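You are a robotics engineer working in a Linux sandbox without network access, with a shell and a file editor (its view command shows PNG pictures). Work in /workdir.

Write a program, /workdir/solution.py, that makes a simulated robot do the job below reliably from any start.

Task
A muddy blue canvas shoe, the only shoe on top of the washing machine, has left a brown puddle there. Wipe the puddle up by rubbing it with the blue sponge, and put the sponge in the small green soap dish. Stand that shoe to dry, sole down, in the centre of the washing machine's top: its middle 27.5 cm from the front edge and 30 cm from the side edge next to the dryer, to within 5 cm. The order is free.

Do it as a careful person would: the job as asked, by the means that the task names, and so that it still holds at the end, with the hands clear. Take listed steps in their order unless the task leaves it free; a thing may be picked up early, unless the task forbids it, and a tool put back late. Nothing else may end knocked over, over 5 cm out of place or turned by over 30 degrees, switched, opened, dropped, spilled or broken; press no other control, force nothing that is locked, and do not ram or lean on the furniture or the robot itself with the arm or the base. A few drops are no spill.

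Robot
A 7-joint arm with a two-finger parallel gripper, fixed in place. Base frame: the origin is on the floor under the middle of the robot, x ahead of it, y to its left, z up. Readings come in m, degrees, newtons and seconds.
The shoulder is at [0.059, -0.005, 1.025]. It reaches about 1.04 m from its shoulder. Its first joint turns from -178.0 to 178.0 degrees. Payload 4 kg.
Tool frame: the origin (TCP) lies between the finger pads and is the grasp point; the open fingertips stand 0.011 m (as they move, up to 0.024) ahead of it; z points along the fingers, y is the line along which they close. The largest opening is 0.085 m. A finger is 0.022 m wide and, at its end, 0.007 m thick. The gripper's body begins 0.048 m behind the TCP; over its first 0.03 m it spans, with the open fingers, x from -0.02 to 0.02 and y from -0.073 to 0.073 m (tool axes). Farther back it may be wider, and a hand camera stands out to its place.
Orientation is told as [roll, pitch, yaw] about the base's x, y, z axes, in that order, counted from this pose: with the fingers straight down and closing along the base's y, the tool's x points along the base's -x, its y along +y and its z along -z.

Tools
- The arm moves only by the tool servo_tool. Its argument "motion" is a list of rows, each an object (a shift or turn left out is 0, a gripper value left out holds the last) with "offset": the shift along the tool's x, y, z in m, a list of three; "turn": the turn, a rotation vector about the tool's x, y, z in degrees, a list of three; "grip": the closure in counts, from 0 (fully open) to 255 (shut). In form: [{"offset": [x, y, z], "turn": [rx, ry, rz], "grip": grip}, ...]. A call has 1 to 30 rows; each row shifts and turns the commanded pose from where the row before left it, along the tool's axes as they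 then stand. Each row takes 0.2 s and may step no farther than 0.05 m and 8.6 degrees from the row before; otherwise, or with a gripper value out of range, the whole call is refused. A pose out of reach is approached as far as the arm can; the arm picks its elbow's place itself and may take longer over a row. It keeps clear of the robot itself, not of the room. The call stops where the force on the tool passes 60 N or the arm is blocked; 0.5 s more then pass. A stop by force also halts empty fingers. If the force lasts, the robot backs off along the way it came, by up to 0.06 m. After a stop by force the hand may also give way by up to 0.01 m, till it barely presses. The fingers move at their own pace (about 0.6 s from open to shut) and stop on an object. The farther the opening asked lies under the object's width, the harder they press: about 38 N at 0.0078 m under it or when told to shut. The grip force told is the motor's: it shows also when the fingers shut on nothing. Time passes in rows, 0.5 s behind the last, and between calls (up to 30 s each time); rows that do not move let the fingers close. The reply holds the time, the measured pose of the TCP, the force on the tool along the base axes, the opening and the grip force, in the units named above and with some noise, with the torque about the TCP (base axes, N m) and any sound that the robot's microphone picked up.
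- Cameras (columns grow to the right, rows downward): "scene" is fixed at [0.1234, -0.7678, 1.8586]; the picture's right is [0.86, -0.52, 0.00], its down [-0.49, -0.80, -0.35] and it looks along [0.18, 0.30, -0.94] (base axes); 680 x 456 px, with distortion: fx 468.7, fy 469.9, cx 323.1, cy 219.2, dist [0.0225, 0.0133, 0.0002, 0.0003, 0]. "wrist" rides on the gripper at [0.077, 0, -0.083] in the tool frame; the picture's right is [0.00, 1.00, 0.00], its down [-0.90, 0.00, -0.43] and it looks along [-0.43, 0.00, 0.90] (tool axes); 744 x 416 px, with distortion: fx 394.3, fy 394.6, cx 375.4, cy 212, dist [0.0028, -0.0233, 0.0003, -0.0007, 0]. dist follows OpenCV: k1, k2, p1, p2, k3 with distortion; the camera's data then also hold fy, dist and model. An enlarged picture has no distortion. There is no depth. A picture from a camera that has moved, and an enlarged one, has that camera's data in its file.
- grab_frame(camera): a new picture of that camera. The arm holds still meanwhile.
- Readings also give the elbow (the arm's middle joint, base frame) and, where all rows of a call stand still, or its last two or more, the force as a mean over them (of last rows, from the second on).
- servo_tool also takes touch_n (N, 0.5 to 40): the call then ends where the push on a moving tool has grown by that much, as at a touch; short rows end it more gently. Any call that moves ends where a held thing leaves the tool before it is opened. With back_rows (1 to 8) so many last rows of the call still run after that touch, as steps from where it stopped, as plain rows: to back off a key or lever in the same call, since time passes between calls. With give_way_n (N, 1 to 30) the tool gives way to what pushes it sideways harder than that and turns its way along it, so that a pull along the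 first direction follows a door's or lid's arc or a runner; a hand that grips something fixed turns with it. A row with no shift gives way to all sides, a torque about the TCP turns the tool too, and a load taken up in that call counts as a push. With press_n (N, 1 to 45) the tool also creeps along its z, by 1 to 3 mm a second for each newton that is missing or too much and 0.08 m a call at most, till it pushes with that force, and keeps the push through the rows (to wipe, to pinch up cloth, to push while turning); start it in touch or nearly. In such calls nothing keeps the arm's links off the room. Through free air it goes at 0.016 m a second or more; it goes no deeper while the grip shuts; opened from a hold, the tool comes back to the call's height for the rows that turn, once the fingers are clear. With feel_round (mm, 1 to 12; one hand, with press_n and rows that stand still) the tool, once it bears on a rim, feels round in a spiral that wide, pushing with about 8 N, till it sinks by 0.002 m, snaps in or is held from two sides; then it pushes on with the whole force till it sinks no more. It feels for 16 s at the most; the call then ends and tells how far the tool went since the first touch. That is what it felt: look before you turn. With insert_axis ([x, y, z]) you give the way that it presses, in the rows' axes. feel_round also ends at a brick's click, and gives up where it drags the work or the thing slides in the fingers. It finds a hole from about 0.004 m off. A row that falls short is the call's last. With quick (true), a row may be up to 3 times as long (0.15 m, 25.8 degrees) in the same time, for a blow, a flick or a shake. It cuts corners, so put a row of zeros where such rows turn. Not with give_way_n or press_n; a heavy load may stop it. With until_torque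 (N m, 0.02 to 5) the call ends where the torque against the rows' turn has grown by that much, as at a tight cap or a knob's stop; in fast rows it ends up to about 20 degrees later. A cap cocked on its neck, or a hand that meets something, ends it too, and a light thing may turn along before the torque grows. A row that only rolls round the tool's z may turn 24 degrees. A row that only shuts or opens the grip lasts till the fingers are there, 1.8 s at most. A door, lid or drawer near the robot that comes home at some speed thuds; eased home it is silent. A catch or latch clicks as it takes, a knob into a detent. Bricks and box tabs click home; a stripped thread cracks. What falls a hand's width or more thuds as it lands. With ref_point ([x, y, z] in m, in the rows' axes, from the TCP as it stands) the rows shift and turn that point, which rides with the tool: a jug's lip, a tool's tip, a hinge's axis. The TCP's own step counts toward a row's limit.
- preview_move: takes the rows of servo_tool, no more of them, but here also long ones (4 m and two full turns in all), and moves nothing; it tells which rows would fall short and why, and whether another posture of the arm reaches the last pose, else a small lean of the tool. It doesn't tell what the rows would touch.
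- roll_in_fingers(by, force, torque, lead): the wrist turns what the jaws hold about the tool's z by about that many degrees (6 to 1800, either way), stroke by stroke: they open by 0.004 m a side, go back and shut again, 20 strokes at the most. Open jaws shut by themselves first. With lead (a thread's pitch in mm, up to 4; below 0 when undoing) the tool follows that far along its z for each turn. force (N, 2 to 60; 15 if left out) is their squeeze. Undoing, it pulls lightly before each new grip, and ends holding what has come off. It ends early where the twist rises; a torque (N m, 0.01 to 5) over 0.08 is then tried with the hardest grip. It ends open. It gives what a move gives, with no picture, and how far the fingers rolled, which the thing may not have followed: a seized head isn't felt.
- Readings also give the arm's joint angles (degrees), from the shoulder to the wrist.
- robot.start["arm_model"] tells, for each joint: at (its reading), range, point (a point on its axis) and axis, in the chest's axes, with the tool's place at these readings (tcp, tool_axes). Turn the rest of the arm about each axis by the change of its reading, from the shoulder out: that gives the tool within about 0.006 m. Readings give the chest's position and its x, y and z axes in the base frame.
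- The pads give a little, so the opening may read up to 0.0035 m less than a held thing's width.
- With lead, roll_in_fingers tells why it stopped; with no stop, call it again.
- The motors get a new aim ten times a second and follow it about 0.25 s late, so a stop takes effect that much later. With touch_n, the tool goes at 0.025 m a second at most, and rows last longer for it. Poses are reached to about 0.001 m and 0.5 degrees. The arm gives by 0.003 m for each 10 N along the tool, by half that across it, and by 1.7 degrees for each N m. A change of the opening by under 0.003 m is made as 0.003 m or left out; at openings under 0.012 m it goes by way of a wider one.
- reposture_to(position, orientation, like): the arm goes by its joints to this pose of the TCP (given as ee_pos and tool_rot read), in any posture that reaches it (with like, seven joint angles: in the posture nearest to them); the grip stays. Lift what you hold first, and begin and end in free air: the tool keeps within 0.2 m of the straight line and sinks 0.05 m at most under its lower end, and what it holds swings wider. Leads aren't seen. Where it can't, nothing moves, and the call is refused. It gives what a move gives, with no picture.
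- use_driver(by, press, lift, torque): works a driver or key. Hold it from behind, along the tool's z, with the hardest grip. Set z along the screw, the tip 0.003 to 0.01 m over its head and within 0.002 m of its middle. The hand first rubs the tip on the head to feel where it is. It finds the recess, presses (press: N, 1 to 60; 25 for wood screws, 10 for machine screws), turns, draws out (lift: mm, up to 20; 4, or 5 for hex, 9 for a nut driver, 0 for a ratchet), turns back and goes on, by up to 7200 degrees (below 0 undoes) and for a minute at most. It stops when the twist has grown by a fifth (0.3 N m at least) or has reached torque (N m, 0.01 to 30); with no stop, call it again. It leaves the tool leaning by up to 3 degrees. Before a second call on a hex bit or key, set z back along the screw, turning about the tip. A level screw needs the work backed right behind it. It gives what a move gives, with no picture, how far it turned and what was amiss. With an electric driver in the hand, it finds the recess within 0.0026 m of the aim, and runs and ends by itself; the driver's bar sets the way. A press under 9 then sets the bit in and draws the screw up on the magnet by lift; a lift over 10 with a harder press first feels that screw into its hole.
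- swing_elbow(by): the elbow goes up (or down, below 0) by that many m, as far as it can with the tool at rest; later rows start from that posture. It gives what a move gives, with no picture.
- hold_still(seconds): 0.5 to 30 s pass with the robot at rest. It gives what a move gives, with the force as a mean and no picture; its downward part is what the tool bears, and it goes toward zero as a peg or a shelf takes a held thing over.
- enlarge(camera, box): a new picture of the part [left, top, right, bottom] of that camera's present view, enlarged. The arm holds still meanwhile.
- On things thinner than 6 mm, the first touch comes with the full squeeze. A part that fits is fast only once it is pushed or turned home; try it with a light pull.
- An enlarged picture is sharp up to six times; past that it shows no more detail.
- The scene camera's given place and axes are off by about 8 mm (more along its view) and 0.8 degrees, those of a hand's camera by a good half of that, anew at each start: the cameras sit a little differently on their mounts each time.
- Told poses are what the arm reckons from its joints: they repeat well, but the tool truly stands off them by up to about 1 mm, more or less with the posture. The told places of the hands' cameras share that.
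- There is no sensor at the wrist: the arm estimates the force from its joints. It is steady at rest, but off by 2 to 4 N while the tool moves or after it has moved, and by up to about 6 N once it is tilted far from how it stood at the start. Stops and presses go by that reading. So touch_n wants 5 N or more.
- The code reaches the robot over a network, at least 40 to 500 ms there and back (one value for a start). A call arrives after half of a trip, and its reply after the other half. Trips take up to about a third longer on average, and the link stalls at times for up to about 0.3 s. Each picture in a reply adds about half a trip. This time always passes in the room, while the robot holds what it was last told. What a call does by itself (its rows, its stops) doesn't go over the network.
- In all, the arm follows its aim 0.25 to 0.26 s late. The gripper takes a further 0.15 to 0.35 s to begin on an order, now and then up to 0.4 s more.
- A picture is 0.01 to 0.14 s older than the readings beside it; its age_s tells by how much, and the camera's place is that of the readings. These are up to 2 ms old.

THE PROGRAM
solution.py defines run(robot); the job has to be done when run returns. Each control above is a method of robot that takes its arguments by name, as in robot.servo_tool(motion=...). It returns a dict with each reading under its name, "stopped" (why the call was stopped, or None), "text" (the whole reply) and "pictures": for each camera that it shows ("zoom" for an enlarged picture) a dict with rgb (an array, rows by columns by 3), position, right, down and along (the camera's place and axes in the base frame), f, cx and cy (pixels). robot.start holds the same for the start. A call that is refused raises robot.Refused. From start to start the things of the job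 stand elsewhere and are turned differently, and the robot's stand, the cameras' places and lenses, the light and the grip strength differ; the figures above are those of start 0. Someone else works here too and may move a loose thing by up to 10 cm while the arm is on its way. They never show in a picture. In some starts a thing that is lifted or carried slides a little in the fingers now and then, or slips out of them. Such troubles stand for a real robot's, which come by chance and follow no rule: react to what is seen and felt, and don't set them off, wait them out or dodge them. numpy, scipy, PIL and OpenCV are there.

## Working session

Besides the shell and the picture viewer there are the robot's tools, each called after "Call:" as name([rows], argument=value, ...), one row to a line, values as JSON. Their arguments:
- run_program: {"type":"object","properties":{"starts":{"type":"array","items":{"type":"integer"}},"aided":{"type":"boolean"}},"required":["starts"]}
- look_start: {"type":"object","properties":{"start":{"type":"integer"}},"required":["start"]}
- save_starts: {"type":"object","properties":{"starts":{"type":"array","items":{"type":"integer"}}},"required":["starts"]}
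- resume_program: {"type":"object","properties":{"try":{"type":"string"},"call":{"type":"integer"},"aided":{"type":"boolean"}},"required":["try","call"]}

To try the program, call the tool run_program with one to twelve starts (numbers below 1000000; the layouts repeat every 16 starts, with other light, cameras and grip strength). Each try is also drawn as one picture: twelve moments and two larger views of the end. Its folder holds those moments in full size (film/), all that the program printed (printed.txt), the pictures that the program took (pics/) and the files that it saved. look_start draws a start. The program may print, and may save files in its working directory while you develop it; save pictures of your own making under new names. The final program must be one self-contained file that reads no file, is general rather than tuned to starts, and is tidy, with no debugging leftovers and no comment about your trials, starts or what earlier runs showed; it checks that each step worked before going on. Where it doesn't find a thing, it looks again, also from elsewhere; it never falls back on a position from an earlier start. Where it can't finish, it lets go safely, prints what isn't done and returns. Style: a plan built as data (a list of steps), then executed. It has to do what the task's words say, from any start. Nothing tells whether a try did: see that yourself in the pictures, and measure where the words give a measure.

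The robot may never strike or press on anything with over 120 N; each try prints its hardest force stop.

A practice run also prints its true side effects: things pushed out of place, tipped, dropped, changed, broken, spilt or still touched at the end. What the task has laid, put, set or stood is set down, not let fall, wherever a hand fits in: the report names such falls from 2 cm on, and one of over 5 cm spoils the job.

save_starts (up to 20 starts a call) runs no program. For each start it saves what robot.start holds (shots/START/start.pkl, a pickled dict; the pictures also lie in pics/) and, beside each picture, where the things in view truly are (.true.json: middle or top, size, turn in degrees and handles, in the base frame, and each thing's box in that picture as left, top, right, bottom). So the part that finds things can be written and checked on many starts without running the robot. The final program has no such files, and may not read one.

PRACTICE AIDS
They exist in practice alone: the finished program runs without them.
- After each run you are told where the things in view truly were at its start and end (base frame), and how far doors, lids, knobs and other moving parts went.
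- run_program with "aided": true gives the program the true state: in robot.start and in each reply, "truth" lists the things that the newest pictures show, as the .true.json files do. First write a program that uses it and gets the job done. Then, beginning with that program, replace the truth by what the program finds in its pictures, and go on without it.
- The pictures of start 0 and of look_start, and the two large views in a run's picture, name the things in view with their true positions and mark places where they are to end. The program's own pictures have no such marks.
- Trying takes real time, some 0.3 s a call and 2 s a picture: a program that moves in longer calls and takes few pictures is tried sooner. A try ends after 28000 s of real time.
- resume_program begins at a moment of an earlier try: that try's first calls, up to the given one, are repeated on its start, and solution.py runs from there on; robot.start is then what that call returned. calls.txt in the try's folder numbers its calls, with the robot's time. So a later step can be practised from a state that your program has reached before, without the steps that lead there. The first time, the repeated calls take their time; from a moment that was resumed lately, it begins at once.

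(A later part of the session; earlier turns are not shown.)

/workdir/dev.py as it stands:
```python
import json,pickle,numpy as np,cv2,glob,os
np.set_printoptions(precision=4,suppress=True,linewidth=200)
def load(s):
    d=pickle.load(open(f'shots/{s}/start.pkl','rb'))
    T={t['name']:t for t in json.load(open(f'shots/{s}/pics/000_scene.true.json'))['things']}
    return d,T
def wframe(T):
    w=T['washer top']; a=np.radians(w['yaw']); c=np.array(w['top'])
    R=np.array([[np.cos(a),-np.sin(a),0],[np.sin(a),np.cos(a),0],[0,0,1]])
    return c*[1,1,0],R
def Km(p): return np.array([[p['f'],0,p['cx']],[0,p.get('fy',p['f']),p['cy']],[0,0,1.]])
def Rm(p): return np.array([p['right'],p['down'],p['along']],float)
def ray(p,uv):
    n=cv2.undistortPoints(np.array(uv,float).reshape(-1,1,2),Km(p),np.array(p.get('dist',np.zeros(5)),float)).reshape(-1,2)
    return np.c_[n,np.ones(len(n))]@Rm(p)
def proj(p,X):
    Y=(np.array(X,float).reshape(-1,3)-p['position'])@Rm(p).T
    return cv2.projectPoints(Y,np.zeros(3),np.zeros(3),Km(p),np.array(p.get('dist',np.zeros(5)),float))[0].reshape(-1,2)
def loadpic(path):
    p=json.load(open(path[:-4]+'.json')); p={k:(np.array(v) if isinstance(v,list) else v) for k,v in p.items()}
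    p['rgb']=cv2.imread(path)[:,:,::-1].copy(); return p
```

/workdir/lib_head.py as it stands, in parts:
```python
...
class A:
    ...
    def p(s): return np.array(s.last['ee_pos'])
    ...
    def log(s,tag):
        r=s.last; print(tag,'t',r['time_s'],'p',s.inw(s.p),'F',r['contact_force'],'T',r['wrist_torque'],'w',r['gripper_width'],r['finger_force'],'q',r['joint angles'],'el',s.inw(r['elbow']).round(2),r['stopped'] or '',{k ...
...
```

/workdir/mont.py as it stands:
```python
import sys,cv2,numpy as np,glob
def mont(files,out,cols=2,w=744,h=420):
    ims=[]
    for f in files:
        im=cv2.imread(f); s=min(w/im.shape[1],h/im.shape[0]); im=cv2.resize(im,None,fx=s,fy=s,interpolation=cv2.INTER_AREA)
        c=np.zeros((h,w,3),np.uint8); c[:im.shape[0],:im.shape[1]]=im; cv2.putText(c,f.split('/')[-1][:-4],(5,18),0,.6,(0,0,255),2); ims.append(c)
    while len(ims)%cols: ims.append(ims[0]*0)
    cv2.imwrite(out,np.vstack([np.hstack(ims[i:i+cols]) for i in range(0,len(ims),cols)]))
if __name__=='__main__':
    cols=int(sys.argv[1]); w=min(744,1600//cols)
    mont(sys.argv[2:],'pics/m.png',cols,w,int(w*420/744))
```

Call:
run_program(starts=[0,1,2,4,5,6,7,8,9,10,11,12], aided=true)

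```text
start 0: the program ran to its end; ended at 22 s after 20 calls; force stops 0; side effects: none; picture: runs/007_start0/film.png
truly, at the start (base frame, m): blue sponge middle [0.262, -0.714, 0.865]; soap dish middle [0.526, -0.597, 0.86], turned 108.0 degrees; canvas shoe middle [0.128, -0.735, 0.897], turned 135.0 degrees; washer top top [0.35, -0.661, 0.85], turned -135.0 degrees; laundry door middle [0.426, 0.052, 1.051], slid to 0.89 (shut 0.0, open 0.895); washer soap drawer middle [0.341, -0.39, 0.77], slid to 0.0 (shut 0.0, open 0.2)
truly, at the end (base frame, m): blue sponge middle [0.262, -0.714, 0.865]; soap dish middle [0.526, -0.597, 0.86], turned 108.0 degrees; canvas shoe middle [0.128, -0.735, 0.897], turned 135.0 degrees; washer top top [0.35, -0.661, 0.85], turned -135.0 degrees; washer program dial middle [0.149, -0.453, 0.776], turned to -0.0 degrees (shut 0.0, open 315.0); laundry pod middle [0.351, -0.878, 0.862], turned -47.0 degrees; laundry pod middle [0.313, -0.916, 0.862], turned -47.0 degrees; laundry pod middle [0.387, -0.914, 0.862], turned -46.0 degrees; pod tub middle [0.368, -0.933, 0.875], turned -45.0 degrees; washer soap drawer middle [0.341, -0.39, 0.77], slid to 0.0 (shut 0.0, open 0.2); laundry pod middle [0.349, -0.952, 0.862], turned -46.0 degrees; stain remover middle [0.436, -0.756, 1.385], turned -135.0 degrees; spray starch middle [0.388, -0.814, 1.393], turned -131.0 degrees; spray starch middle [0.34, -0.868, 1.393], turned -120.0 degrees; stain remover middle [0.491, -0.698, 1.385], turned -134.0 degrees
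truly, parts that move: laundry door slides from 0 (shut) to 895 (open) mm: 890 at the start, 890 to 890 on the way, 890 at the end; washer soap drawer slides from 0 (shut) to 200 (open) mm: 0 at the start, 0 to 0 on the way, 0 at the end; washer program dial turns from 0 (shut) to 315 (open) degrees: -0 at the start, -0 to -0 on the way, -0 at the end; dryer water tank slides from 0 (shut) to 200 (open) mm: 0 at the start, 0 to 0 on the way, 0 at the end
{'name': 'pod tub', 'centre': [0.368, -0.933, 0.875], 'size': [0.17, 0.13, 0.05], 'yaw': -45.0, 'tilt': 0, 'foot_top_z': [0.85, 0.9]}

start 1: the program ran to its end; ended at 28 s after 20 calls; force stops 0; side effects: none; picture: runs/007_start1/film.png
truly, at the start (base frame, m): blue sponge middle [0.262, -0.643, 0.865]; soap dish middle [0.51, -0.426, 0.86], turned -173.0 degrees; canvas shoe middle [0.128, -0.665, 0.897], turned 135.0 degrees; washer top top [0.35, -0.59, 0.85], turned -135.0 degrees; washer soap drawer middle [0.341, -0.319, 0.77], slid to 0.0 (shut 0.0, open 0.2); laundry door middle [0.426, 0.123, 1.051], slid to 0.89 (shut 0.0, open 0.895); wool wash middle [0.62, -0.502, 1.395], turned -135.0 degrees; washer program dial middle [0.149, -0.382, 0.776], turned to -0.0 degrees (shut 0.0, open 315.0); wool wash middle [0.562, -0.573, 1.395], turned -134.0 degrees; stain remover middle [0.491, -0.628, 1.385], turned -134.0 degrees
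truly, at the end (base frame, m): blue sponge middle [0.262, -0.643, 0.865]; soap dish middle [0.51, -0.426, 0.86], turned -173.0 degrees; canvas shoe middle [0.128, -0.665, 0.897], turned 135.0 degrees; washer top top [0.35, -0.59, 0.85], turned -135.0 degrees; washer program dial middle [0.149, -0.382, 0.776], turned to -0.0 degrees (shut 0.0, open 315.0); laundry pod middle [0.351, -0.807, 0.862], turned -47.0 degrees; laundry pod middle [0.313, -0.846, 0.862], turned -47.0 degrees; pod tub middle [0.368, -0.863, 0.875], turned -45.0 degrees; washer soap drawer middle [0.341, -0.319, 0.77], slid to 0.0 (shut 0.0, open 0.2); stain remover middle [0.436, -0.685, 1.385], turned -135.0 degrees; spray starch middle [0.388, -0.744, 1.393], turned -131.0 degrees; spray starch middle [0.34, -0.797, 1.393], turned -120.0 degrees; stain remover middle [0.491, -0.628, 1.385], turned -134.0 degrees
truly, parts that move: washer soap drawer slides from 0 (shut) to 200 (open) mm: 0 at the start, 0 to 0 on the way, 0 at the end; laundry door slides from 0 (shut) to 895 (open) mm: 890 at the start, 890 to 890 on the way, 890 at the end; washer program dial turns from 0 (shut) to 315 (open) degrees: -0 at the start, -0 to -0 on the way, -0 at the end; dryer water tank slides from 0 (shut) to 200 (open) mm: 0 at the start, 0 to 0 on the way, 0 at the end
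{'name': 'pod tub', 'centre': [0.368, -0.863, 0.875], 'size': [0.17, 0.13, 0.05], 'yaw': -45.0, 'tilt': 0, 'foot_top_z': [0.85, 0.9]}

start 2: the program ran to its end; ended at 25 s after 20 calls; force stops 0; side effects: none; picture: runs/007_start2/film.png
truly, at the start (base frame, m): blue sponge middle [0.262, -0.643, 0.865]; soap dish middle [0.511, -0.541, 0.86], turned 29.0 degrees; canvas shoe middle [0.11, -0.674, 0.897], turned 152.0 degrees; washer top top [0.35, -0.59, 0.85], turned -135.0 degrees; washer power button middle [0.045, -0.498, 0.76], slid to -0.0 (shut 0.0, open 0.002); washer program dial middle [0.149, -0.382, 0.776], turned to -0.0 degrees (shut 0.0, open 315.0); washer start button middle [-0.029, -0.572, 0.76], slid to -0.0 (shut 0.0, open 0.002)
truly, at the end (base frame, m): blue sponge middle [0.262, -0.643, 0.865]; soap dish middle [0.511, -0.541, 0.86], turned 29.0 degrees; canvas shoe middle [0.11, -0.674, 0.897], turned 152.0 degrees; washer top top [0.35, -0.59, 0.85], turned -135.0 degrees; washer program dial middle [0.149, -0.382, 0.776], turned to -0.0 degrees (shut 0.0, open 315.0); laundry pod middle [0.351, -0.807, 0.862], turned -47.0 degrees; laundry pod middle [0.313, -0.846, 0.862], turned -47.0 degrees; laundry pod middle [0.387, -0.843, 0.862], turned -46.0 degrees; pod tub middle [0.368, -0.863, 0.875], turned -45.0 degrees; washer soap drawer middle [0.341, -0.319, 0.77], slid to 0.0 (shut 0.0, open 0.2); laundry pod middle [0.349, -0.882, 0.862], turned -46.0 degrees; stain remover middle [0.436, -0.685, 1.385], turned -135.0 degrees; spray starch middle [0.388, -0.744, 1.393], turned -131.0 degrees; spray starch middle [0.34, -0.797, 1.393], turned -120.0 degrees; stain remover middle [0.491,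 -0.628, 1.385], turned -134.0 degrees
truly, parts that move: washer power button slides from 0 (shut) to 2 (open) mm: -0 at the start, -0 to -0 on the way, -0 at the end; washer program dial turns from 0 (shut) to 315 (open) degrees: -0 at the start, -0 to -0 on the way, -0 at the end; washer start button slides from 0 (shut) to 2 (open) mm: -0 at the start, -0 to -0 on the way, -0 at the end; washer soap drawer slides from 0 (shut) to 200 (open) mm: 0 at the start, 0 to 0 on the way, 0 at the end; dryer water tank slides from 0 (shut) to 200 (open) mm: 0 at the start, 0 to 0 on the way, 0 at the end
{'name': 'pod tub', 'centre': [0.368, -0.863, 0.875], 'size': [0.17, 0.13, 0.05], 'yaw': -45.0, 'tilt': 0, 'foot_top_z': [0.85, 0.9]}

start 4: the program ran to its end; ended at 22 s after 20 calls; force stops 0; side effects: none; picture: runs/007_start4/film.png
truly, at the start (base frame, m): blue sponge middle [0.262, -0.714, 0.865]; soap dish middle [0.55, -0.562, 0.86], turned -155.0 degrees; canvas shoe middle [0.128, -0.735, 0.897], turned 135.0 degrees; washer top top [0.35, -0.661, 0.85], turned -135.0 degrees; laundry door middle [0.426, 0.052, 1.051], slid to 0.89 (shut 0.0, open 0.895); washer soap drawer middle [0.341, -0.39, 0.77], slid to 0.0 (shut 0.0, open 0.2); washer program dial middle [0.149, -0.453, 0.776], turned to -0.0 degrees (shut 0.0, open 315.0)
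truly, at the end (base frame, m): blue sponge middle [0.262, -0.714, 0.865]; soap dish middle [0.55, -0.562, 0.86], turned -155.0 degrees; canvas shoe middle [0.128, -0.735, 0.897], turned 135.0 degrees; washer top top [0.35, -0.661, 0.85], turned -135.0 degrees; washer program dial middle [0.149, -0.453, 0.776], turned to -0.0 degrees (shut 0.0, open 315.0); laundry pod middle [0.351, -0.878, 0.862], turned -47.0 degrees; laundry pod middle [0.313, -0.916, 0.862], turned -47.0 degrees; laundry pod middle [0.387, -0.914, 0.862], turned -46.0 degrees; pod tub middle [0.368, -0.933, 0.875], turned -45.0 degrees; washer soap drawer middle [0.341, -0.39, 0.77], slid to 0.0 (shut 0.0, open 0.2); laundry pod middle [0.349, -0.952, 0.862], turned -46.0 degrees; stain remover middle [0.436, -0.756, 1.385], turned -135.0 degrees; laundry pod middle [0.423, -0.95, 0.862], turned -44.0 degrees; spray starch middle [0.388, -0.814, 1.393], turned -131.0 degrees; laundry pod middle [0.385, -0.988, 0.862], turned -45.0 degrees; spray starch middle [0.34, -0.868, 1.393], turned -120.0 degrees
truly, parts that move: laundry door slides from 0 (shut) to 895 (open) mm: 890 at the start, 890 to 890 on the way, 890 at the end; washer soap drawer slides from 0 (shut) to 200 (open) mm: 0 at the start, 0 to 0 on the way, 0 at the end; washer program dial turns from 0 (shut) to 315 (open) degrees: -0 at the start, -0 to -0 on the way, -0 at the end; dryer water tank slides from 0 (shut) to 200 (open) mm: 0 at the start, 0 to 0 on the way, 0 at the end
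{'name': 'pod tub', 'centre': [0.368, -0.933, 0.875], 'size': [0.17, 0.13, 0.05], 'yaw': -45.0, 'tilt': 0, 'foot_top_z': [0.85, 0.9]}

start 5: the program ran to its end; ended at 20 s after 20 calls; force stops 0; side effects: none; picture: runs/007_start5/film.png
truly, at the start (base frame, m): blue sponge middle [0.191, -0.643, 0.865]; soap dish middle [0.324, -0.508, 0.86], turned -8.0 degrees; canvas shoe middle [0.057, -0.665, 0.897], turned 135.0 degrees; washer top top [0.28, -0.59, 0.85], turned -135.0 degrees; washer program dial middle [0.078, -0.382, 0.776], turned to -0.0 degrees (shut 0.0, open 315.0); washer power button middle [-0.025, -0.498, 0.76], slid to -0.0 (shut 0.0, open 0.002); washer soap drawer middle [0.271, -0.319, 0.77], slid to 0.0 (shut 0.0, open 0.2)
truly, at the end (base frame, m): blue sponge middle [0.191, -0.643, 0.865]; soap dish middle [0.324, -0.508, 0.86], turned -8.0 degrees; canvas shoe middle [0.057, -0.665, 0.897], turned 135.0 degrees; washer top top [0.28, -0.59, 0.85], turned -135.0 degrees; laundry pod middle [0.28, -0.807, 0.862], turned -47.0 degrees; laundry pod middle [0.316, -0.843, 0.862], turned -46.0 degrees; pod tub middle [0.297, -0.863, 0.875], turned -45.0 degrees; washer soap drawer middle [0.271, -0.319, 0.77], slid to 0.0 (shut 0.0, open 0.2); stain remover middle [0.366, -0.685, 1.385], turned -135.0 degrees; spray starch middle [0.317, -0.744, 1.393], turned -131.0 degrees; spray starch middle [0.27, -0.797, 1.393], turned -120.0 degrees; stain remover middle [0.42, -0.628, 1.385], turned -134.0 degrees
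truly, parts that move: washer program dial turns from 0 (shut) to 315 (open) degrees: -0 at the start, -0 to -0 on the way, -0 at the end; washer power button slides from 0 (shut) to 2 (open) mm: -0 at the start, -0 to -0 on the way, -0 at the end; washer soap drawer slides from 0 (shut) to 200 (open) mm: 0 at the start, 0 to 0 on the way, 0 at the end; dryer water tank slides from 0 (shut) to 200 (open) mm: 0 at the start, 0 to 0 on the way, 0 at the end
{'name': 'pod tub', 'centre': [0.297, -0.863, 0.875], 'size': [0.17, 0.13, 0.05], 'yaw': -45.0, 'tilt': 0, 'foot_top_z': [0.85, 0.9]}

start 6: the program ran to its end; ended at 23 s after 20 calls; force stops 0; side effects: none; picture: runs/007_start6/film.png
truly, at the start (base frame, m): blue sponge middle [0.262, -0.714, 0.865]; soap dish middle [0.398, -0.578, 0.86], turned 101.0 degrees; canvas shoe middle [0.128, -0.735, 0.897], turned 135.0 degrees; washer top top [0.35, -0.661, 0.85], turned -135.0 degrees; washer program dial middle [0.149, -0.453, 0.776], turned to -0.0 degrees (shut 0.0, open 315.0); washer power button middle [0.045, -0.568, 0.76], slid to -0.0 (shut 0.0, open 0.002)
truly, at the end (base frame, m): blue sponge middle [0.262, -0.714, 0.865]; soap dish middle [0.398, -0.578, 0.86], turned 101.0 degrees; canvas shoe middle [0.128, -0.735, 0.897], turned 135.0 degrees; washer top top [0.35, -0.661, 0.85], turned -135.0 degrees; laundry pod middle [0.351, -0.878, 0.862], turned -47.0 degrees; laundry pod middle [0.313, -0.916, 0.862], turned -47.0 degrees; laundry pod middle [0.387, -0.914, 0.862], turned -46.0 degrees; pod tub middle [0.368, -0.933, 0.875], turned -45.0 degrees; washer soap drawer middle [0.341, -0.39, 0.77], slid to 0.0 (shut 0.0, open 0.2); laundry pod middle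 [0.349, -0.952, 0.862], turned -46.0 degrees; laundry pod middle [0.423, -0.95, 0.862], turned -44.0 degrees; stain remover middle [0.436, -0.756, 1.385], turned -135.0 degrees; laundry pod middle [0.385, -0.988, 0.862], turned -45.0 degrees; spray starch middle [0.388, -0.814, 1.393], turned -131.0 degrees; stain remover middle [0.491, -0.698, 1.385], turned -134.0 degrees
truly, parts that move: washer program dial turns from 0 (shut) to 315 (open) degrees: -0 at the start, -0 to -0 on the way, -0 at the end; washer power button slides from 0 (shut) to 2 (open) mm: -0 at the start, -0 to -0 on the way, -0 at the end; washer soap drawer slides from 0 (shut) to 200 (open) mm: 0 at the start, 0 to 0 on the way, 0 at the end; washer start button slides from 0 (shut) to 2 (open) mm: -0 at the start, -0 to -0 on the way, -0 at the end; dryer water tank slides from 0 (shut) to 200 (open) mm: 0 at the start, 0 to 0 on the way, 0 at the end
{'name': 'pod tub', 'centre': [0.368, -0.933, 0.875], 'size': [0.17, 0.13, 0.05], 'yaw': -45.0, 'tilt': 0, 'foot_top_z': [0.85, 0.9]}

start 7: the program ran to its end; ended at 26 s after 20 calls; force stops 0; side effects: none; picture: runs/007_start7/film.png
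truly, at the start (base frame, m): blue sponge middle [0.227, -0.679, 0.865]; soap dish middle [0.54, -0.54, 0.86], turned 119.0 degrees; canvas shoe middle [0.128, -0.737, 0.897], turned -54.0 degrees; washer top top [0.315, -0.626, 0.85], turned -135.0 degrees; washer program dial middle [0.114, -0.418, 0.776], turned to -0.0 degrees (shut 0.0, open 315.0); washer soap drawer middle [0.306, -0.355, 0.77], slid to 0.0 (shut 0.0, open 0.2)
truly, at the end (base frame, m): blue sponge middle [0.227, -0.679, 0.865]; soap dish middle [0.54, -0.54, 0.86], turned 119.0 degrees; canvas shoe middle [0.128, -0.737, 0.897], turned -54.0 degrees; washer top top [0.315, -0.626, 0.85], turned -135.0 degrees; washer program dial middle [0.114, -0.418, 0.776], turned to -0.0 degrees (shut 0.0, open 315.0); laundry pod middle [0.316, -0.843, 0.862], turned -47.0 degrees; laundry pod middle [0.278, -0.881, 0.862], turned -47.0 degrees; laundry pod middle [0.352, -0.879, 0.862], turned -46.0 degrees; pod tub middle [0.333, -0.898, 0.875], turned -45.0 degrees; laundry pod middle [0.314, -0.917, 0.862], turned -46.0 degrees; laundry pod middle [0.388, -0.915, 0.862], turned -44.0 degrees; stain remover middle [0.401, -0.72, 1.385], turned -135.0 degrees; spray starch middle [0.352, -0.779, 1.393], turned -131.0 degrees; laundry pod middle [0.35, -0.953, 0.862], turned -45.0 degrees; spray starch middle [0.305, -0.832, 1.393], turned -120.0 degrees; stain remover middle [0.456, -0.663, 1.385], turned -134.0 degrees
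truly, parts that move: washer program dial turns from 0 (shut) to 315 (open) degrees: -0 at the start, -0 to -0 on the way, -0 at the end; washer soap drawer slides from 0 (shut) to 200 (open) mm: 0 at the start, 0 to 0 on the way, 0 at the end; dryer water tank slides from 0 (shut) to 200 (open) mm: 0 at the start, 0 to 0 on the way, 0 at the end
{'name': 'pod tub', 'centre': [0.333, -0.898, 0.875], 'size': [0.17, 0.13, 0.05], 'yaw': -45.0, 'tilt': 0, 'foot_top_z': [0.85, 0.9]}

start 8: the program ran to its end; ended at 21 s after 20 calls; force stops 0; side effects: none; picture: runs/007_start8/film.png
truly, at the start (base frame, m): blue sponge middle [0.227, -0.679, 0.865]; soap dish middle [0.389, -0.577, 0.86], turned -116.0 degrees; canvas shoe middle [0.092, -0.7, 0.897], turned 135.0 degrees; washer top top [0.315, -0.626, 0.85], turned -135.0 degrees; washer soap drawer middle [0.306, -0.355, 0.77], slid to 0.0 (shut 0.0, open 0.2); washer program dial middle [0.114, -0.418, 0.776], turned to -0.0 degrees (shut 0.0, open 315.0)
truly, at the end (base frame, m): blue sponge middle [0.227, -0.679, 0.865]; soap dish middle [0.389, -0.577, 0.86], turned -116.0 degrees; canvas shoe middle [0.092, -0.7, 0.897], turned 135.0 degrees; washer top top [0.315, -0.626, 0.85], turned -135.0 degrees; washer program dial middle [0.114, -0.418, 0.776], turned to -0.0 degrees (shut 0.0, open 315.0); laundry pod middle [0.316, -0.843, 0.862], turned -47.0 degrees; laundry pod middle [0.278, -0.881, 0.862], turned -47.0 degrees; laundry pod middle [0.352, -0.879, 0.862], turned -46.0 degrees; pod tub middle [0.333, -0.898, 0.875], turned -45.0 degrees; washer soap drawer middle [0.306, -0.355, 0.77], slid to 0.0 (shut 0.0, open 0.2); laundry pod middle [0.314, -0.917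, 0.862], turned -46.0 degrees; stain remover middle [0.401, -0.72, 1.385], turned -135.0 degrees; spray starch middle [0.352, -0.779, 1.393], turned -131.0 degrees; spray starch middle [0.305, -0.832, 1.393], turned -120.0 degrees; stain remover middle [0.456, -0.663, 1.385], turned -134.0 degrees
truly, parts that move: washer soap drawer slides from 0 (shut) to 200 (open) mm: 0 at the start, 0 to 0 on the way, 0 at the end; washer program dial turns from 0 (shut) to 315 (open) degrees: -0 at the start, -0 to -0 on the way, -0 at the end; dryer water tank slides from 0 (shut) to 200 (open) mm: 0 at the start, 0 to 0 on the way, 0 at the end
{'name': 'pod tub', 'centre': [0.333, -0.898, 0.875], 'size': [0.17, 0.13, 0.05], 'yaw': -45.0, 'tilt': 0, 'foot_top_z': [0.85, 0.9]}

start 9: the program ran to its end; ended at 23 s after 20 calls; force stops 0; side effects: none; picture: runs/007_start9/film.png
truly, at the start (base frame, m): blue sponge middle [0.227, -0.679, 0.865]; soap dish middle [0.37, -0.344, 0.86], turned 81.0 degrees; canvas shoe middle [0.092, -0.7, 0.897], turned 135.0 degrees; washer top top [0.315, -0.626, 0.85], turned -135.0 degrees; washer program dial middle [0.114, -0.418, 0.776], turned to -0.0 degrees (shut 0.0, open 315.0); washer power button middle [0.01, -0.533, 0.76], slid to -0.0 (shut 0.0, open 0.002); washer start button middle [-0.064, -0.607, 0.76], slid to -0.0 (shut 0.0, open 0.002); washer soap drawer middle [0.306, -0.355, 0.77], slid to 0.0 (shut 0.0, open 0.2)
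truly, at the end (base frame, m): blue sponge middle [0.227, -0.679, 0.865]; soap dish middle [0.37, -0.344, 0.86], turned 81.0 degrees; canvas shoe middle [0.092, -0.7, 0.897], turned 135.0 degrees; washer top top [0.315, -0.626, 0.85], turned -135.0 degrees; laundry pod middle [0.316, -0.843, 0.862], turned -47.0 degrees; laundry pod middle [0.278, -0.881, 0.862], turned -47.0 degrees; laundry pod middle [0.352, -0.879, 0.862], turned -46.0 degrees; pod tub middle [0.333, -0.898, 0.875], turned -45.0 degrees; washer soap drawer middle [0.306, -0.355, 0.77], slid to 0.0 (shut 0.0, open 0.2); laundry pod middle [0.314, -0.917, 0.862], turned -46.0 degrees; laundry pod middle [0.388, -0.915, 0.862], turned -44.0 degrees; stain remover middle [0.401, -0.72, 1.385], turned -135.0 degrees; spray starch middle [0.352, -0.779, 1.393], turned -131.0 degrees; laundry pod middle [0.35, -0.953, 0.862], turned -45.0 degrees; spray starch middle [0.305, -0.832, 1.393], turned -120.0 degrees; stain remover middle [0.456, -0.663, 1.385], turned -134.0 degrees
truly, parts that move: washer program dial turns from 0 (shut) to 315 (open) degrees: -0 at the start, -0 to -0 on the way, -0 at the end; washer power button slides from 0 (shut) to 2 (open) mm: -0 at the start, -0 to -0 on the way, -0 at the end; washer start button slides from 0 (shut) to 2 (open) mm: -0 at the start, -0 to -0 on the way, -0 at the end; washer soap drawer slides from 0 (shut) to 200 (open) mm: 0 at the start, 0 to 0 on the way, 0 at the end; laundry door slides from 0 (shut) to 895 (open) mm: 890 at the start, 890 to 890 on the way, 890 at the end; dryer water tank slides from 0 (shut) to 200 (open) mm: 0 at the start, 0 to 0 on the way, 0 at the end
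{'name': 'pod tub', 'centre': [0.333, -0.898, 0.875], 'size': [0.17, 0.13, 0.05], 'yaw': -45.0, 'tilt': 0, 'foot_top_z': [0.85, 0.9]}

start 10: the program ran to its end; ended at 27 s after 20 calls; force stops 0; side effects: none; picture: runs/007_start10/film.png
truly, at the start (base frame, m): blue sponge middle [0.227, -0.679, 0.865]; soap dish middle [0.355, -0.479, 0.86], turned -24.0 degrees; canvas shoe middle [0.092, -0.7, 0.897], turned 135.0 degrees; washer top top [0.315, -0.626, 0.85], turned -135.0 degrees; washer program dial middle [0.114, -0.418, 0.776], turned to -0.0 degrees (shut 0.0, open 315.0); washer power button middle [0.01, -0.533, 0.76], slid to -0.0 (shut 0.0, open 0.002)
truly, at the end (base frame, m): blue sponge middle [0.227, -0.679, 0.865]; soap dish middle [0.355, -0.479, 0.86], turned -24.0 degrees; canvas shoe middle [0.092, -0.7, 0.897], turned 135.0 degrees; washer top top [0.315, -0.626, 0.85], turned -135.0 degrees; washer program dial middle [0.114, -0.418, 0.776], turned to -0.0 degrees (shut 0.0, open 315.0); laundry pod middle [0.316, -0.843, 0.862], turned -47.0 degrees; laundry pod middle [0.278, -0.881, 0.862], turned -47.0 degrees; laundry pod middle [0.352, -0.879, 0.862], turned -46.0 degrees; pod tub middle [0.333, -0.898, 0.875], turned -45.0 degrees; washer soap drawer middle [0.306, -0.355, 0.77], slid to 0.0 (shut 0.0, open 0.2); laundry pod middle [0.314, -0.917, 0.862], turned -46.0 degrees; laundry pod middle [0.388, -0.915, 0.862], turned -44.0 degrees; stain remover middle [0.401, -0.72, 1.385], turned -135.0 degrees; spray starch middle [0.352, -0.779, 1.393], turned -131.0 degrees; spray starch middle [0.305, -0.832, 1.393], turned -120.0 degrees; stain remover middle [0.456, -0.663, 1.385], turned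 -134.0 degrees
truly, parts that move: washer program dial turns from 0 (shut) to 315 (open) degrees: -0 at the start, -0 to -0 on the way, -0 at the end; washer power button slides from 0 (shut) to 2 (open) mm: -0 at the start, -0 to -0 on the way, -0 at the end; washer start button slides from 0 (shut) to 2 (open) mm: -0 at the start, -0 to -0 on the way, -0 at the end; washer soap drawer slides from 0 (shut) to 200 (open) mm: 0 at the start, 0 to 0 on the way, 0 at the end; dryer water tank slides from 0 (shut) to 200 (open) mm: 0 at the start, 0 to 0 on the way, 0 at the end
{'name': 'pod tub', 'centre': [0.333, -0.898, 0.875], 'size': [0.17, 0.13, 0.05], 'yaw': -45.0, 'tilt': 0, 'foot_top_z': [0.85, 0.9]}

start 11: the program ran to its end; ended at 20 s after 20 calls; force stops 0; side effects: none; picture: runs/007_start11/film.png
truly, at the start (base frame, m): blue sponge middle [0.227, -0.679, 0.865]; soap dish middle [0.328, -0.537, 0.86], turned 71.0 degrees; canvas shoe middle [0.077, -0.713, 0.897], turned 123.0 degrees; washer top top [0.315, -0.626, 0.85], turned -135.0 degrees; washer program dial middle [0.114, -0.418, 0.776], turned to -0.0 degrees (shut 0.0, open 315.0); washer power button middle [0.01, -0.533, 0.76], slid to -0.0 (shut 0.0, open 0.002); washer start button middle [-0.064, -0.607, 0.76], slid to -0.0 (shut 0.0, open 0.002)
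truly, at the end (base frame, m): blue sponge middle [0.227, -0.679, 0.865]; soap dish middle [0.328, -0.537, 0.86], turned 71.0 degrees; canvas shoe middle [0.077, -0.713, 0.897], turned 123.0 degrees; washer top top [0.315, -0.626, 0.85], turned -135.0 degrees; washer program dial middle [0.114, -0.418, 0.776], turned to -0.0 degrees (shut 0.0, open 315.0); laundry pod middle [0.316, -0.843, 0.862], turned -47.0 degrees; pod tub middle [0.333, -0.898, 0.875], turned -45.0 degrees; washer soap drawer middle [0.306, -0.355, 0.77], slid to 0.0 (shut 0.0, open 0.2)
truly, parts that move: washer program dial turns from 0 (shut) to 315 (open) degrees: -0 at the start, -0 to -0 on the way, -0 at the end; washer power button slides from 0 (shut) to 2 (open) mm: -0 at the start, -0 to -0 on the way, -0 at the end; washer start button slides from 0 (shut) to 2 (open) mm: -0 at the start, -0 to -0 on the way, -0 at the end; washer soap drawer slides from 0 (shut) to 200 (open) mm: 0 at the start, 0 to 0 on the way, 0 at the end; dryer water tank slides from 0 (shut) to 200 (open) mm: 0 at the start, 0 to 0 on the way, 0 at the end
{'name': 'pod tub', 'centre': [0.333, -0.898, 0.875], 'size': [0.17, 0.13, 0.05], 'yaw': -45.0, 'tilt': 0, 'foot_top_z': [0.85, 0.9]}

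start 12: the program ran to its end; ended at 24 s after 20 calls; force stops 0; side effects: none; picture: runs/007_start12/film.png
truly, at the start (base frame, m): blue sponge middle [0.227, -0.679, 0.865]; soap dish middle [0.447, -0.607, 0.86], turned 141.0 degrees; canvas shoe middle [0.092, -0.7, 0.897], turned 135.0 degrees; washer top top [0.315, -0.626, 0.85], turned -135.0 degrees; washer program dial middle [0.114, -0.418, 0.776], turned to -0.0 degrees (shut 0.0, open 315.0); washer power button middle [0.01, -0.533, 0.76], slid to -0.0 (shut 0.0, open 0.002)
truly, at the end (base frame, m): blue sponge middle [0.227, -0.679, 0.865]; soap dish middle [0.447, -0.607, 0.86], turned 141.0 degrees; canvas shoe middle [0.092, -0.7, 0.897], turned 135.0 degrees; washer top top [0.315, -0.626, 0.85], turned -135.0 degrees; washer program dial middle [0.114, -0.418, 0.776], turned to -0.0 degrees (shut 0.0, open 315.0); laundry pod middle [0.316, -0.843, 0.862], turned -47.0 degrees; laundry pod middle [0.278, -0.881, 0.862], turned -47.0 degrees; laundry pod middle [0.352, -0.879, 0.862], turned -46.0 degrees; pod tub middle [0.333, -0.898, 0.875], turned -45.0 degrees; washer soap drawer middle [0.306, -0.355, 0.77], slid to 0.0 (shut 0.0, open 0.2); laundry pod middle [0.314, -0.917, 0.862], turned -46.0 degrees; laundry pod middle [0.388, -0.915, 0.862], turned -44.0 degrees; stain remover middle [0.401, -0.72, 1.385], turned -135.0 degrees; spray starch middle [0.352, -0.779, 1.393], turned -131.0 degrees; laundry pod middle [0.35, -0.953, 0.862], turned -45.0 degrees; spray starch middle [0.305, -0.832, 1.393], turned -120.0 degrees
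truly, parts that move: washer program dial turns from 0 (shut) to 315 (open) degrees: -0 at the start, -0 to -0 on the way, -0 at the end; washer power button slides from 0 (shut) to 2 (open) mm: -0 at the start, -0 to -0 on the way, -0 at the end; washer start button slides from 0 (shut) to 2 (open) mm: -0 at the start, -0 to -0 on the way, -0 at the end; washer soap drawer slides from 0 (shut) to 200 (open) mm: 0 at the start, 0 to 0 on the way, 0 at the end; dryer water tank slides from 0 (shut) to 200 (open) mm: 0 at the start, 0 to 0 on the way, 0 at the end
{'name': 'pod tub', 'centre': [0.333, -0.898, 0.875], 'size': [0.17, 0.13, 0.05], 'yaw': -45.0, 'tilt': 0, 'foot_top_z': [0.85, 0.9]}
```

```bash
cd /workdir; ls runs/007_start0 runs/007_start0/pics | tr '\n' ' '; python3 mont.py 4 $(for s in 0 1 2 4 5 6 7 8 9 10 11 12; do ls runs/007_start$s/pics/*wrist.png | sed -n '2,3p'; done)
```

```text
runs/007_start0: calls.txt film film.png pics printed.txt rec.pkl solution.py  runs/007_start0/pics: 000_scene.json 000_scene.png 000_wrist.json 000_wrist.png 005_wrist.json 005_wrist.png 006_scene.json 006_scene.png 009_wrist.json 009_wrist.png 013_wrist.json 013_wrist.png 016_wrist.json 016_wrist.png 020_wrist.json 020_wrist.png 023_wrist.json 023_wrist.png 
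```

View /workdir/pics/m.png

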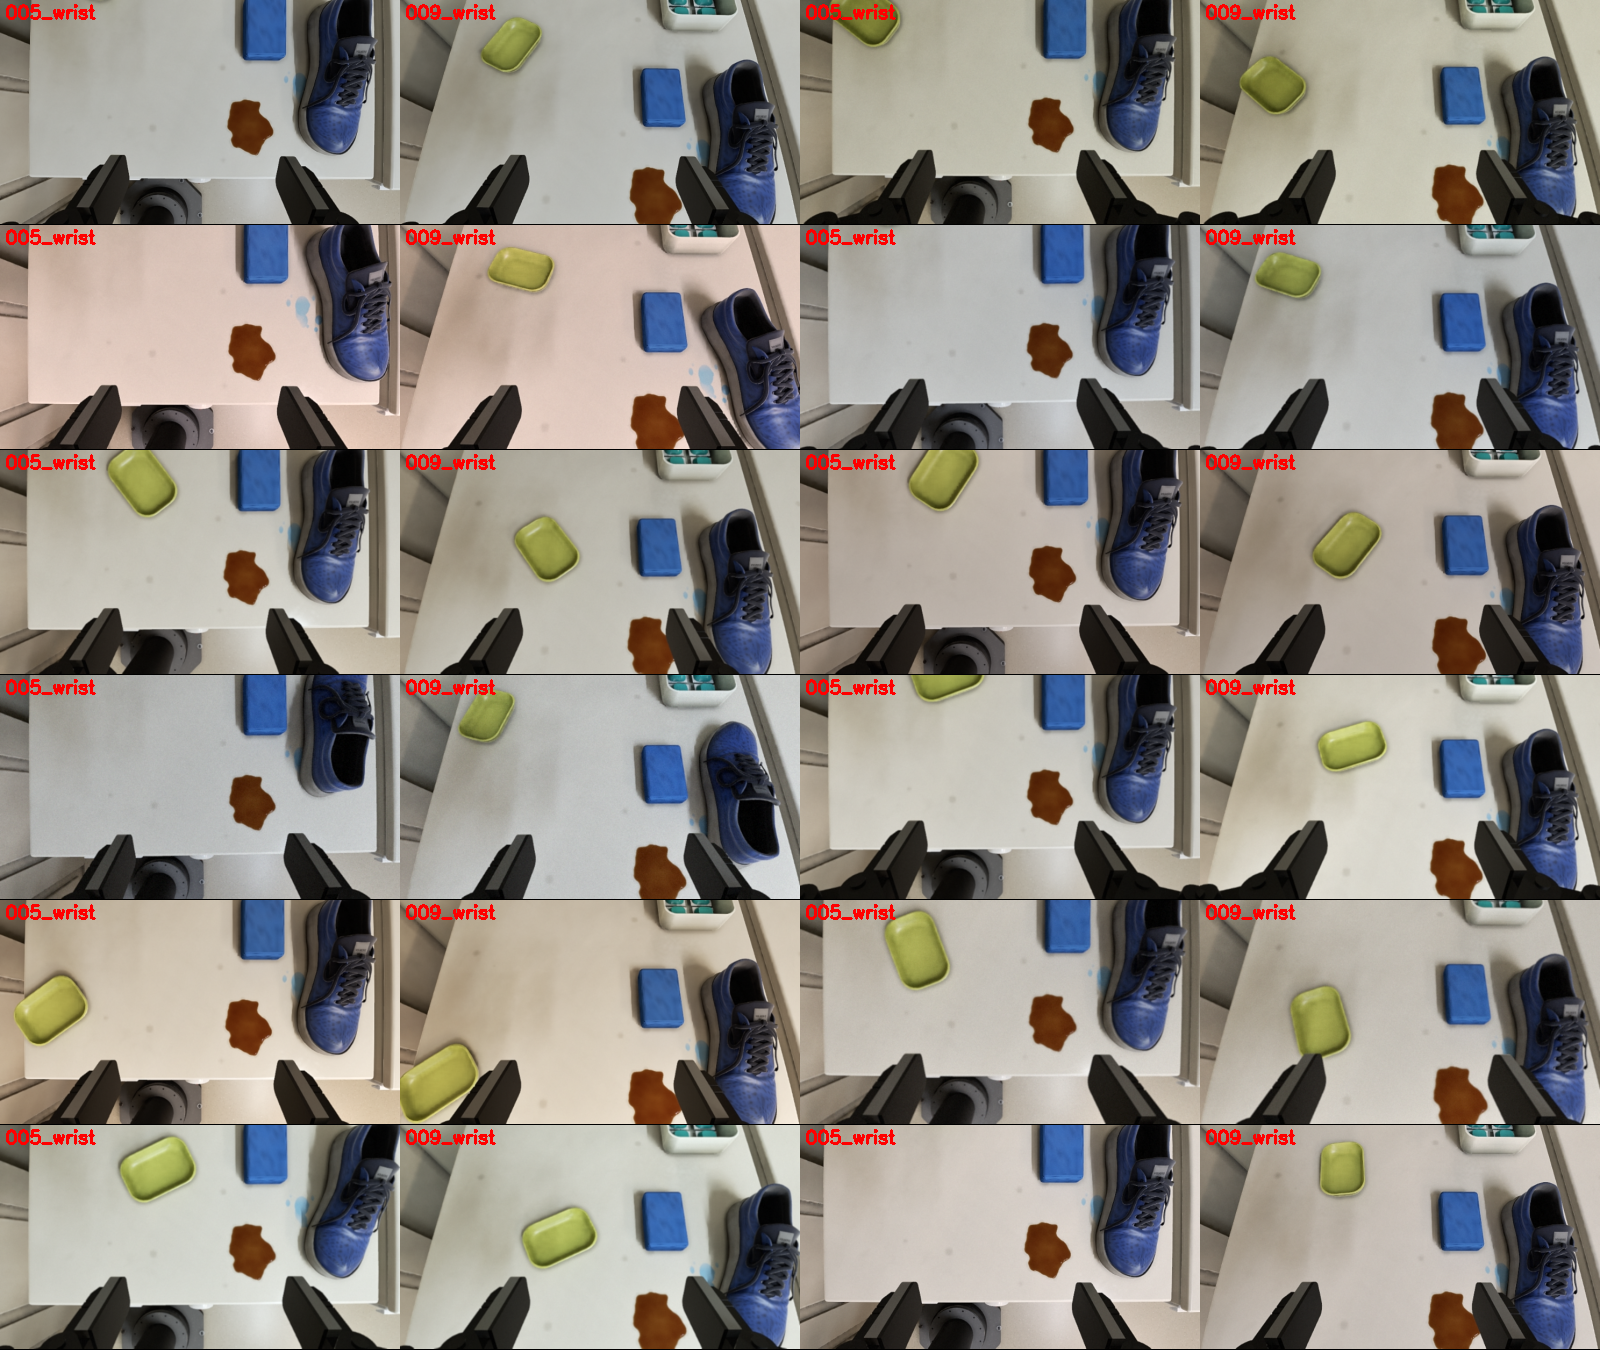

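```bash
cd /workdir; cat > fing.py <<'E'
from dev import *
from scipy.spatial.transform import Rotation as Rot
R0=np.diag([-1.,1,-1])
tiles=[]
for s in [0,5,8]:
    rec=pickle.load(open(f'runs/007_start{s}/rec.pkl','rb'))
    r=[x for x in rec if x['tag']=='soap dish'][0]; p=r['pic']
    R=Rot.from_euler('xyz',r['read']['tool_rot'],degrees=True).as_matrix()@R0; t=np.array(r['read']['ee_pos'])
    print((p['position']-t)@R, (Rm(p)@R).ravel(), r['read']['gripper_width'],p['f'],p['cx'],p['cy'])
    im=cv2.resize(p['rgb'][:,:,::-1],None,fx=3,fy=3,interpolation=cv2.INTER_CUBIC)
    im=(255*(im/255.)**.6).astype(np.uint8)
    for sg in(-1,1):
        for y in (.0426,.0496):
            P=np.array([[x,sg*y,z] for x,z in[(.011,.011),(-.011,.011),(-.011,-.026),(.011,-.026)]])
            q=proj(p,P@R.T+t)*3+1
            cv2.polylines(im,[q.astype(np.int32)],True,(0,0,255),1)
    tiles.append(np.hstack([im[810:,180:840],im[810:,1440:2100]]))
cv2.imwrite('pics/m.png',np.vstack(tiles))
E
python3 fing.py
```

```text
[ 0.0778  0.0005 -0.0826] [ 0.0005  1.      0.0009 -0.9027  0.0007 -0.4302 -0.4302 -0.0006  0.9027] 0.0853 394.3 375.4 212.0
[ 0.078   0.0006 -0.0829] [-0.0002  1.0001  0.0004 -0.903  -0.     -0.4297 -0.4297 -0.0005  0.9031] 0.0852 394.3 375.4 212.0
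[ 0.0781  0.0004 -0.0827] [ 0.0007  1.     -0.0005 -0.903   0.0005 -0.4295 -0.4295  0.0007  0.9031] 0.0853 394.3 375.4 212.0
```

View /workdir/pics/m.png

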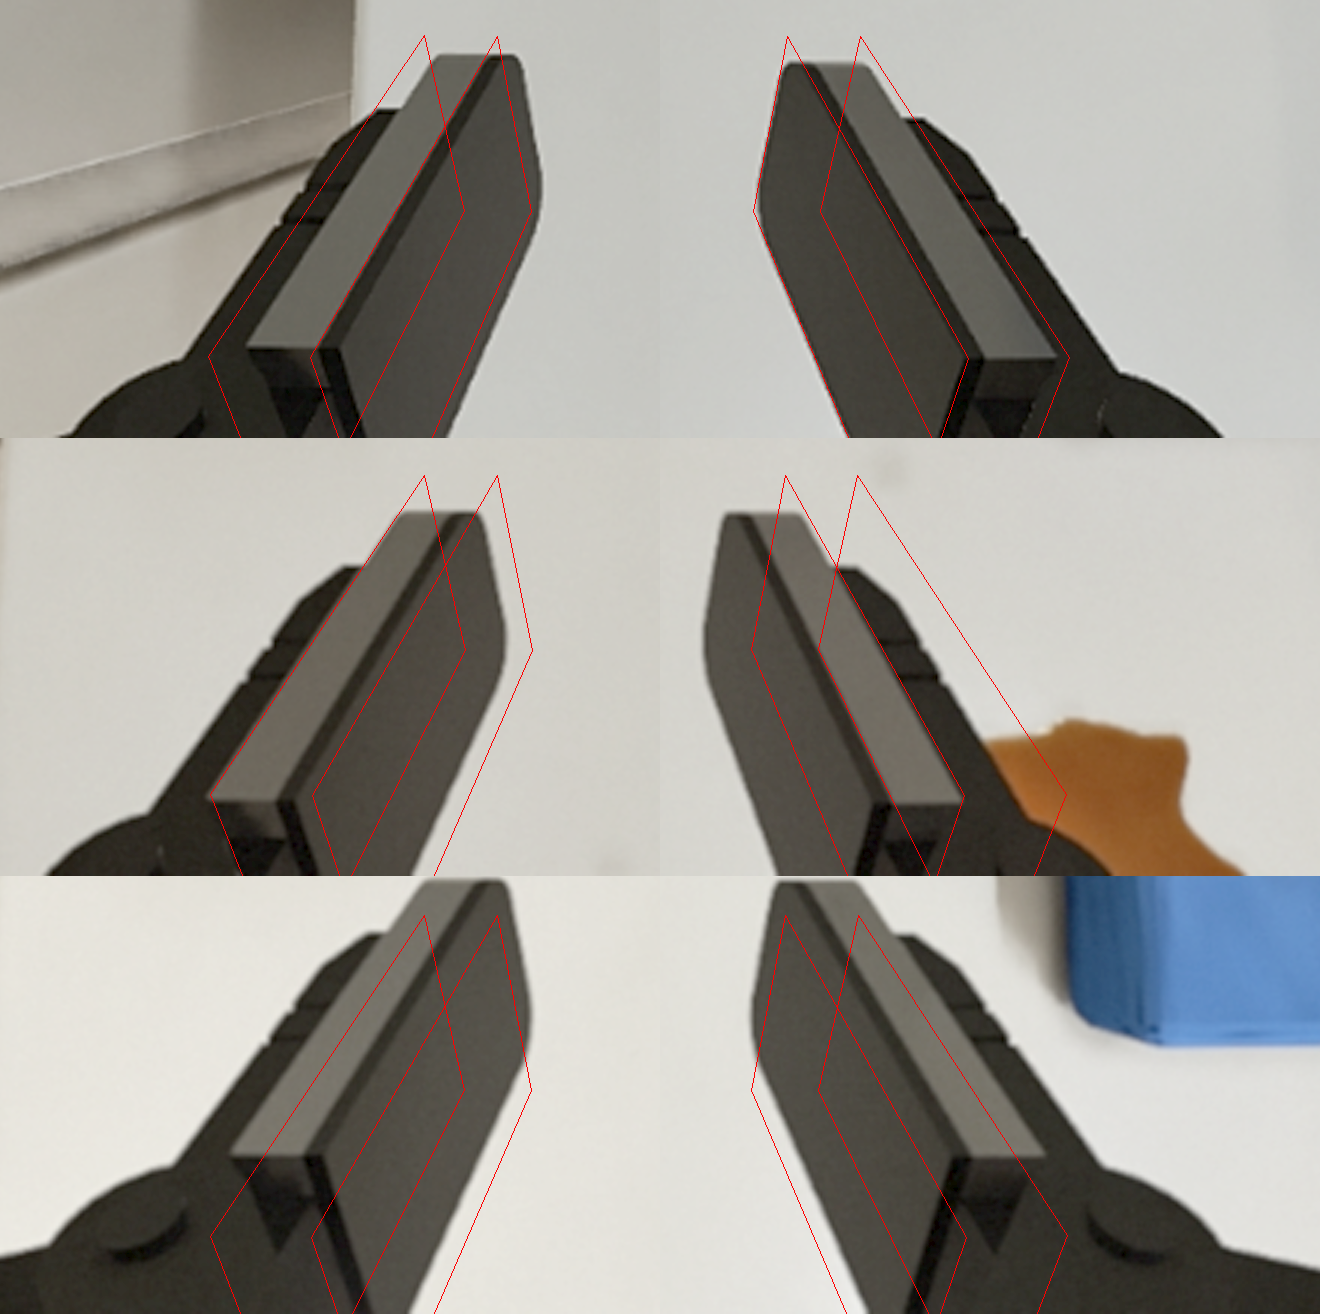

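```bash
cd /workdir; cat >> dev.py <<'E'
from scipy.spatial.transform import Rotation as Rot
def recs(pattern='runs/007_start*/rec.pkl'):
    for f in sorted(glob.glob(pattern)):
        yield f.split('/')[1],pickle.load(open(f,'rb'))
def tpose(T,n):
    c,R=wframe(T); t=T[n]; p=(np.array(t['centre'])-c)@R
    if 'corners' in t:
        co=(np.array(t['corners'])-c)@R; d=co[0]-co[1]+co[3]-co[2]; yaw=np.degrees(np.arctan2(d[1],d[0]))
    else: yaw=t['yaw']-T['washer top']['yaw']
    return np.array([p[0],p[1],yaw])
E
cat > col.py <<'E'
from dev import *
def stats(p,T,out):
    c,R=wframe(T); im=cv2.GaussianBlur(p['rgb'],(3,3),0).astype(float); H,W=im.shape[:2]
    def samp(P):
        q=np.round(proj(p,P@R.T+c)).astype(int); ok=(q[:,0]>=0)&(q[:,0]<W)&(q[:,1]>=0)&(q[:,1]<(270 if W==744 else H)); return im[q[ok,1],q[ok,0]]
    rng=np.random.default_rng(0)
    w=samp(np.c_[rng.uniform(-.28,.28,3000),rng.uniform(-.26,.1,3000),np.full(3000,.85)]); w=w[w.mean(1)>np.median(w.mean(1))*.9]; white=np.median(w,0)
    def box(pose,cx,hx,hy,z):
        a=np.radians(pose[2]); L=np.c_[rng.uniform(cx-hx,cx+hx,300),rng.uniform(-hy,hy,300)]
        return samp(np.c_[L@np.array([[np.cos(a),np.sin(a)],[-np.sin(a),np.cos(a)]])+pose[:2],np.full(300,z)])
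    S={'sponge':box(tpose(T,'blue sponge'),0,.03,.015,.88),'toe':box(tpose(T,'canvas shoe'),.085,.02,.015,.9),'dish':box(tpose(T,'soap dish'),0,.035,.02,.858),'puddle':box([.09,-.19,0],0,.015,.015,.85),'top':w}
    for k,v in S.items():
        if len(v)>250:
            q=(v+4)/(white+4); f=np.c_[np.log(q[:,0]/q[:,1]),np.log(q[:,2]/q[:,1]),q.max(1),(q[:,1]-q[:,0])/(q[:,2]-q[:,0]+1e-6)]
            out.setdefault(k,[]).append(np.percentile(f,[10,50,90],axis=0))
    out.setdefault('white',[]).append(np.tile(np.r_[white,0],(3,1)))
for kind in('scene','wrist'):
    out={}
    if kind=='scene':
        for s in range(20): d,T=load(s); stats(d['pictures']['scene'],T,out)
    else:
        for n,rec in recs():
            for r in rec:
                if r['cam']=='wrist': stats(r['pic'],r['truth'],out)
    for k,v in out.items():
        v=np.array(v); print(kind,k,len(v),'p10min',v[:,0].min(0).round(2),'med range',v[:,1].min(0).round(2),v[:,1].max(0).round(2),'p90max',v[:,2].max(0).round(2))
E
python3 col.py
```

```text
scene sponge 20 p10min [-0.65  0.28  0.61  0.34] med range [-0.6   0.54  0.83  0.35] [-0.54  0.6   0.94  0.37] p90max [-0.22  0.61  0.95  0.38]
scene toe 20 p10min [-0.38 -0.08  0.3   0.18] med range [-0.32  0.41  0.42  0.22] [-0.16  0.63  0.84  0.25] p90max [0.03 0.7  0.95 0.3 ]
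scene dish 20 p10min [-0.08 -1.1   0.38 -0.19] med range [-0.07 -0.73  0.67 -0.16] [-0.   -0.61  0.95 -0.01] p90max [ 0.   -0.47  0.99  0.01]
scene puddle 20 p10min [ 0.03 -1.41  0.44  0.54] med range [ 0.63 -1.29  0.47  0.58] [ 0.75 -1.    0.53  0.61] p90max [ 0.8  -0.01  1.06  0.63]
scene top 20 p10min [  -0.01   -0.04    0.9  -284.17] med range [-0.01 -0.    1.    0.19] [0.   0.   1.01 0.45] p90max [0.02 0.02 1.1  1.82]
scene white 20 p10min [153. 144. 131.   0.] med range [153. 144. 131.   0.] [226. 225. 217.   0.] p90max [226. 225. 217.   0.]
wrist sponge 62 p10min [-0.67  0.53  0.52  0.33] med range [-0.63  0.54  0.57  0.34] [-0.53  0.62  0.99  0.38] p90max [-0.5   0.63  1.05  0.39]
wrist toe 24 p10min [-0.39  0.05  0.48  0.17] med range [-0.34  0.38  0.63  0.21] [-0.13  0.65  0.84  0.25] p90max [-0.01  0.7   1.    0.28]
wrist puddle 13 p10min [ 0.57 -1.27  0.46  0.55] med range [ 0.62 -1.13  0.48  0.57] [ 0.69 -0.94  0.55  0.6 ] p90max [ 0.79 -0.83  0.57  0.64]
wrist top 71 p10min [ -0.03  -0.1    0.84 -31.8 ] med range [-0.01 -0.01  1.    0.  ] [0.01 0.01 1.02 0.49] p90max [0.04 0.05 1.17 2.26]
wrist white 72 p10min [164. 164. 151.   0.] med range [164. 164. 151.   0.] [223. 214. 202.   0.] p90max [223. 214. 202.   0.]
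wrist dish 32 p10min [-0.07 -0.8   0.6  -0.16] med range [-0.06 -0.76  0.65 -0.13] [-0.01 -0.58  1.   -0.03] p90max [-0.01 -0.56  1.03 -0.01]
```

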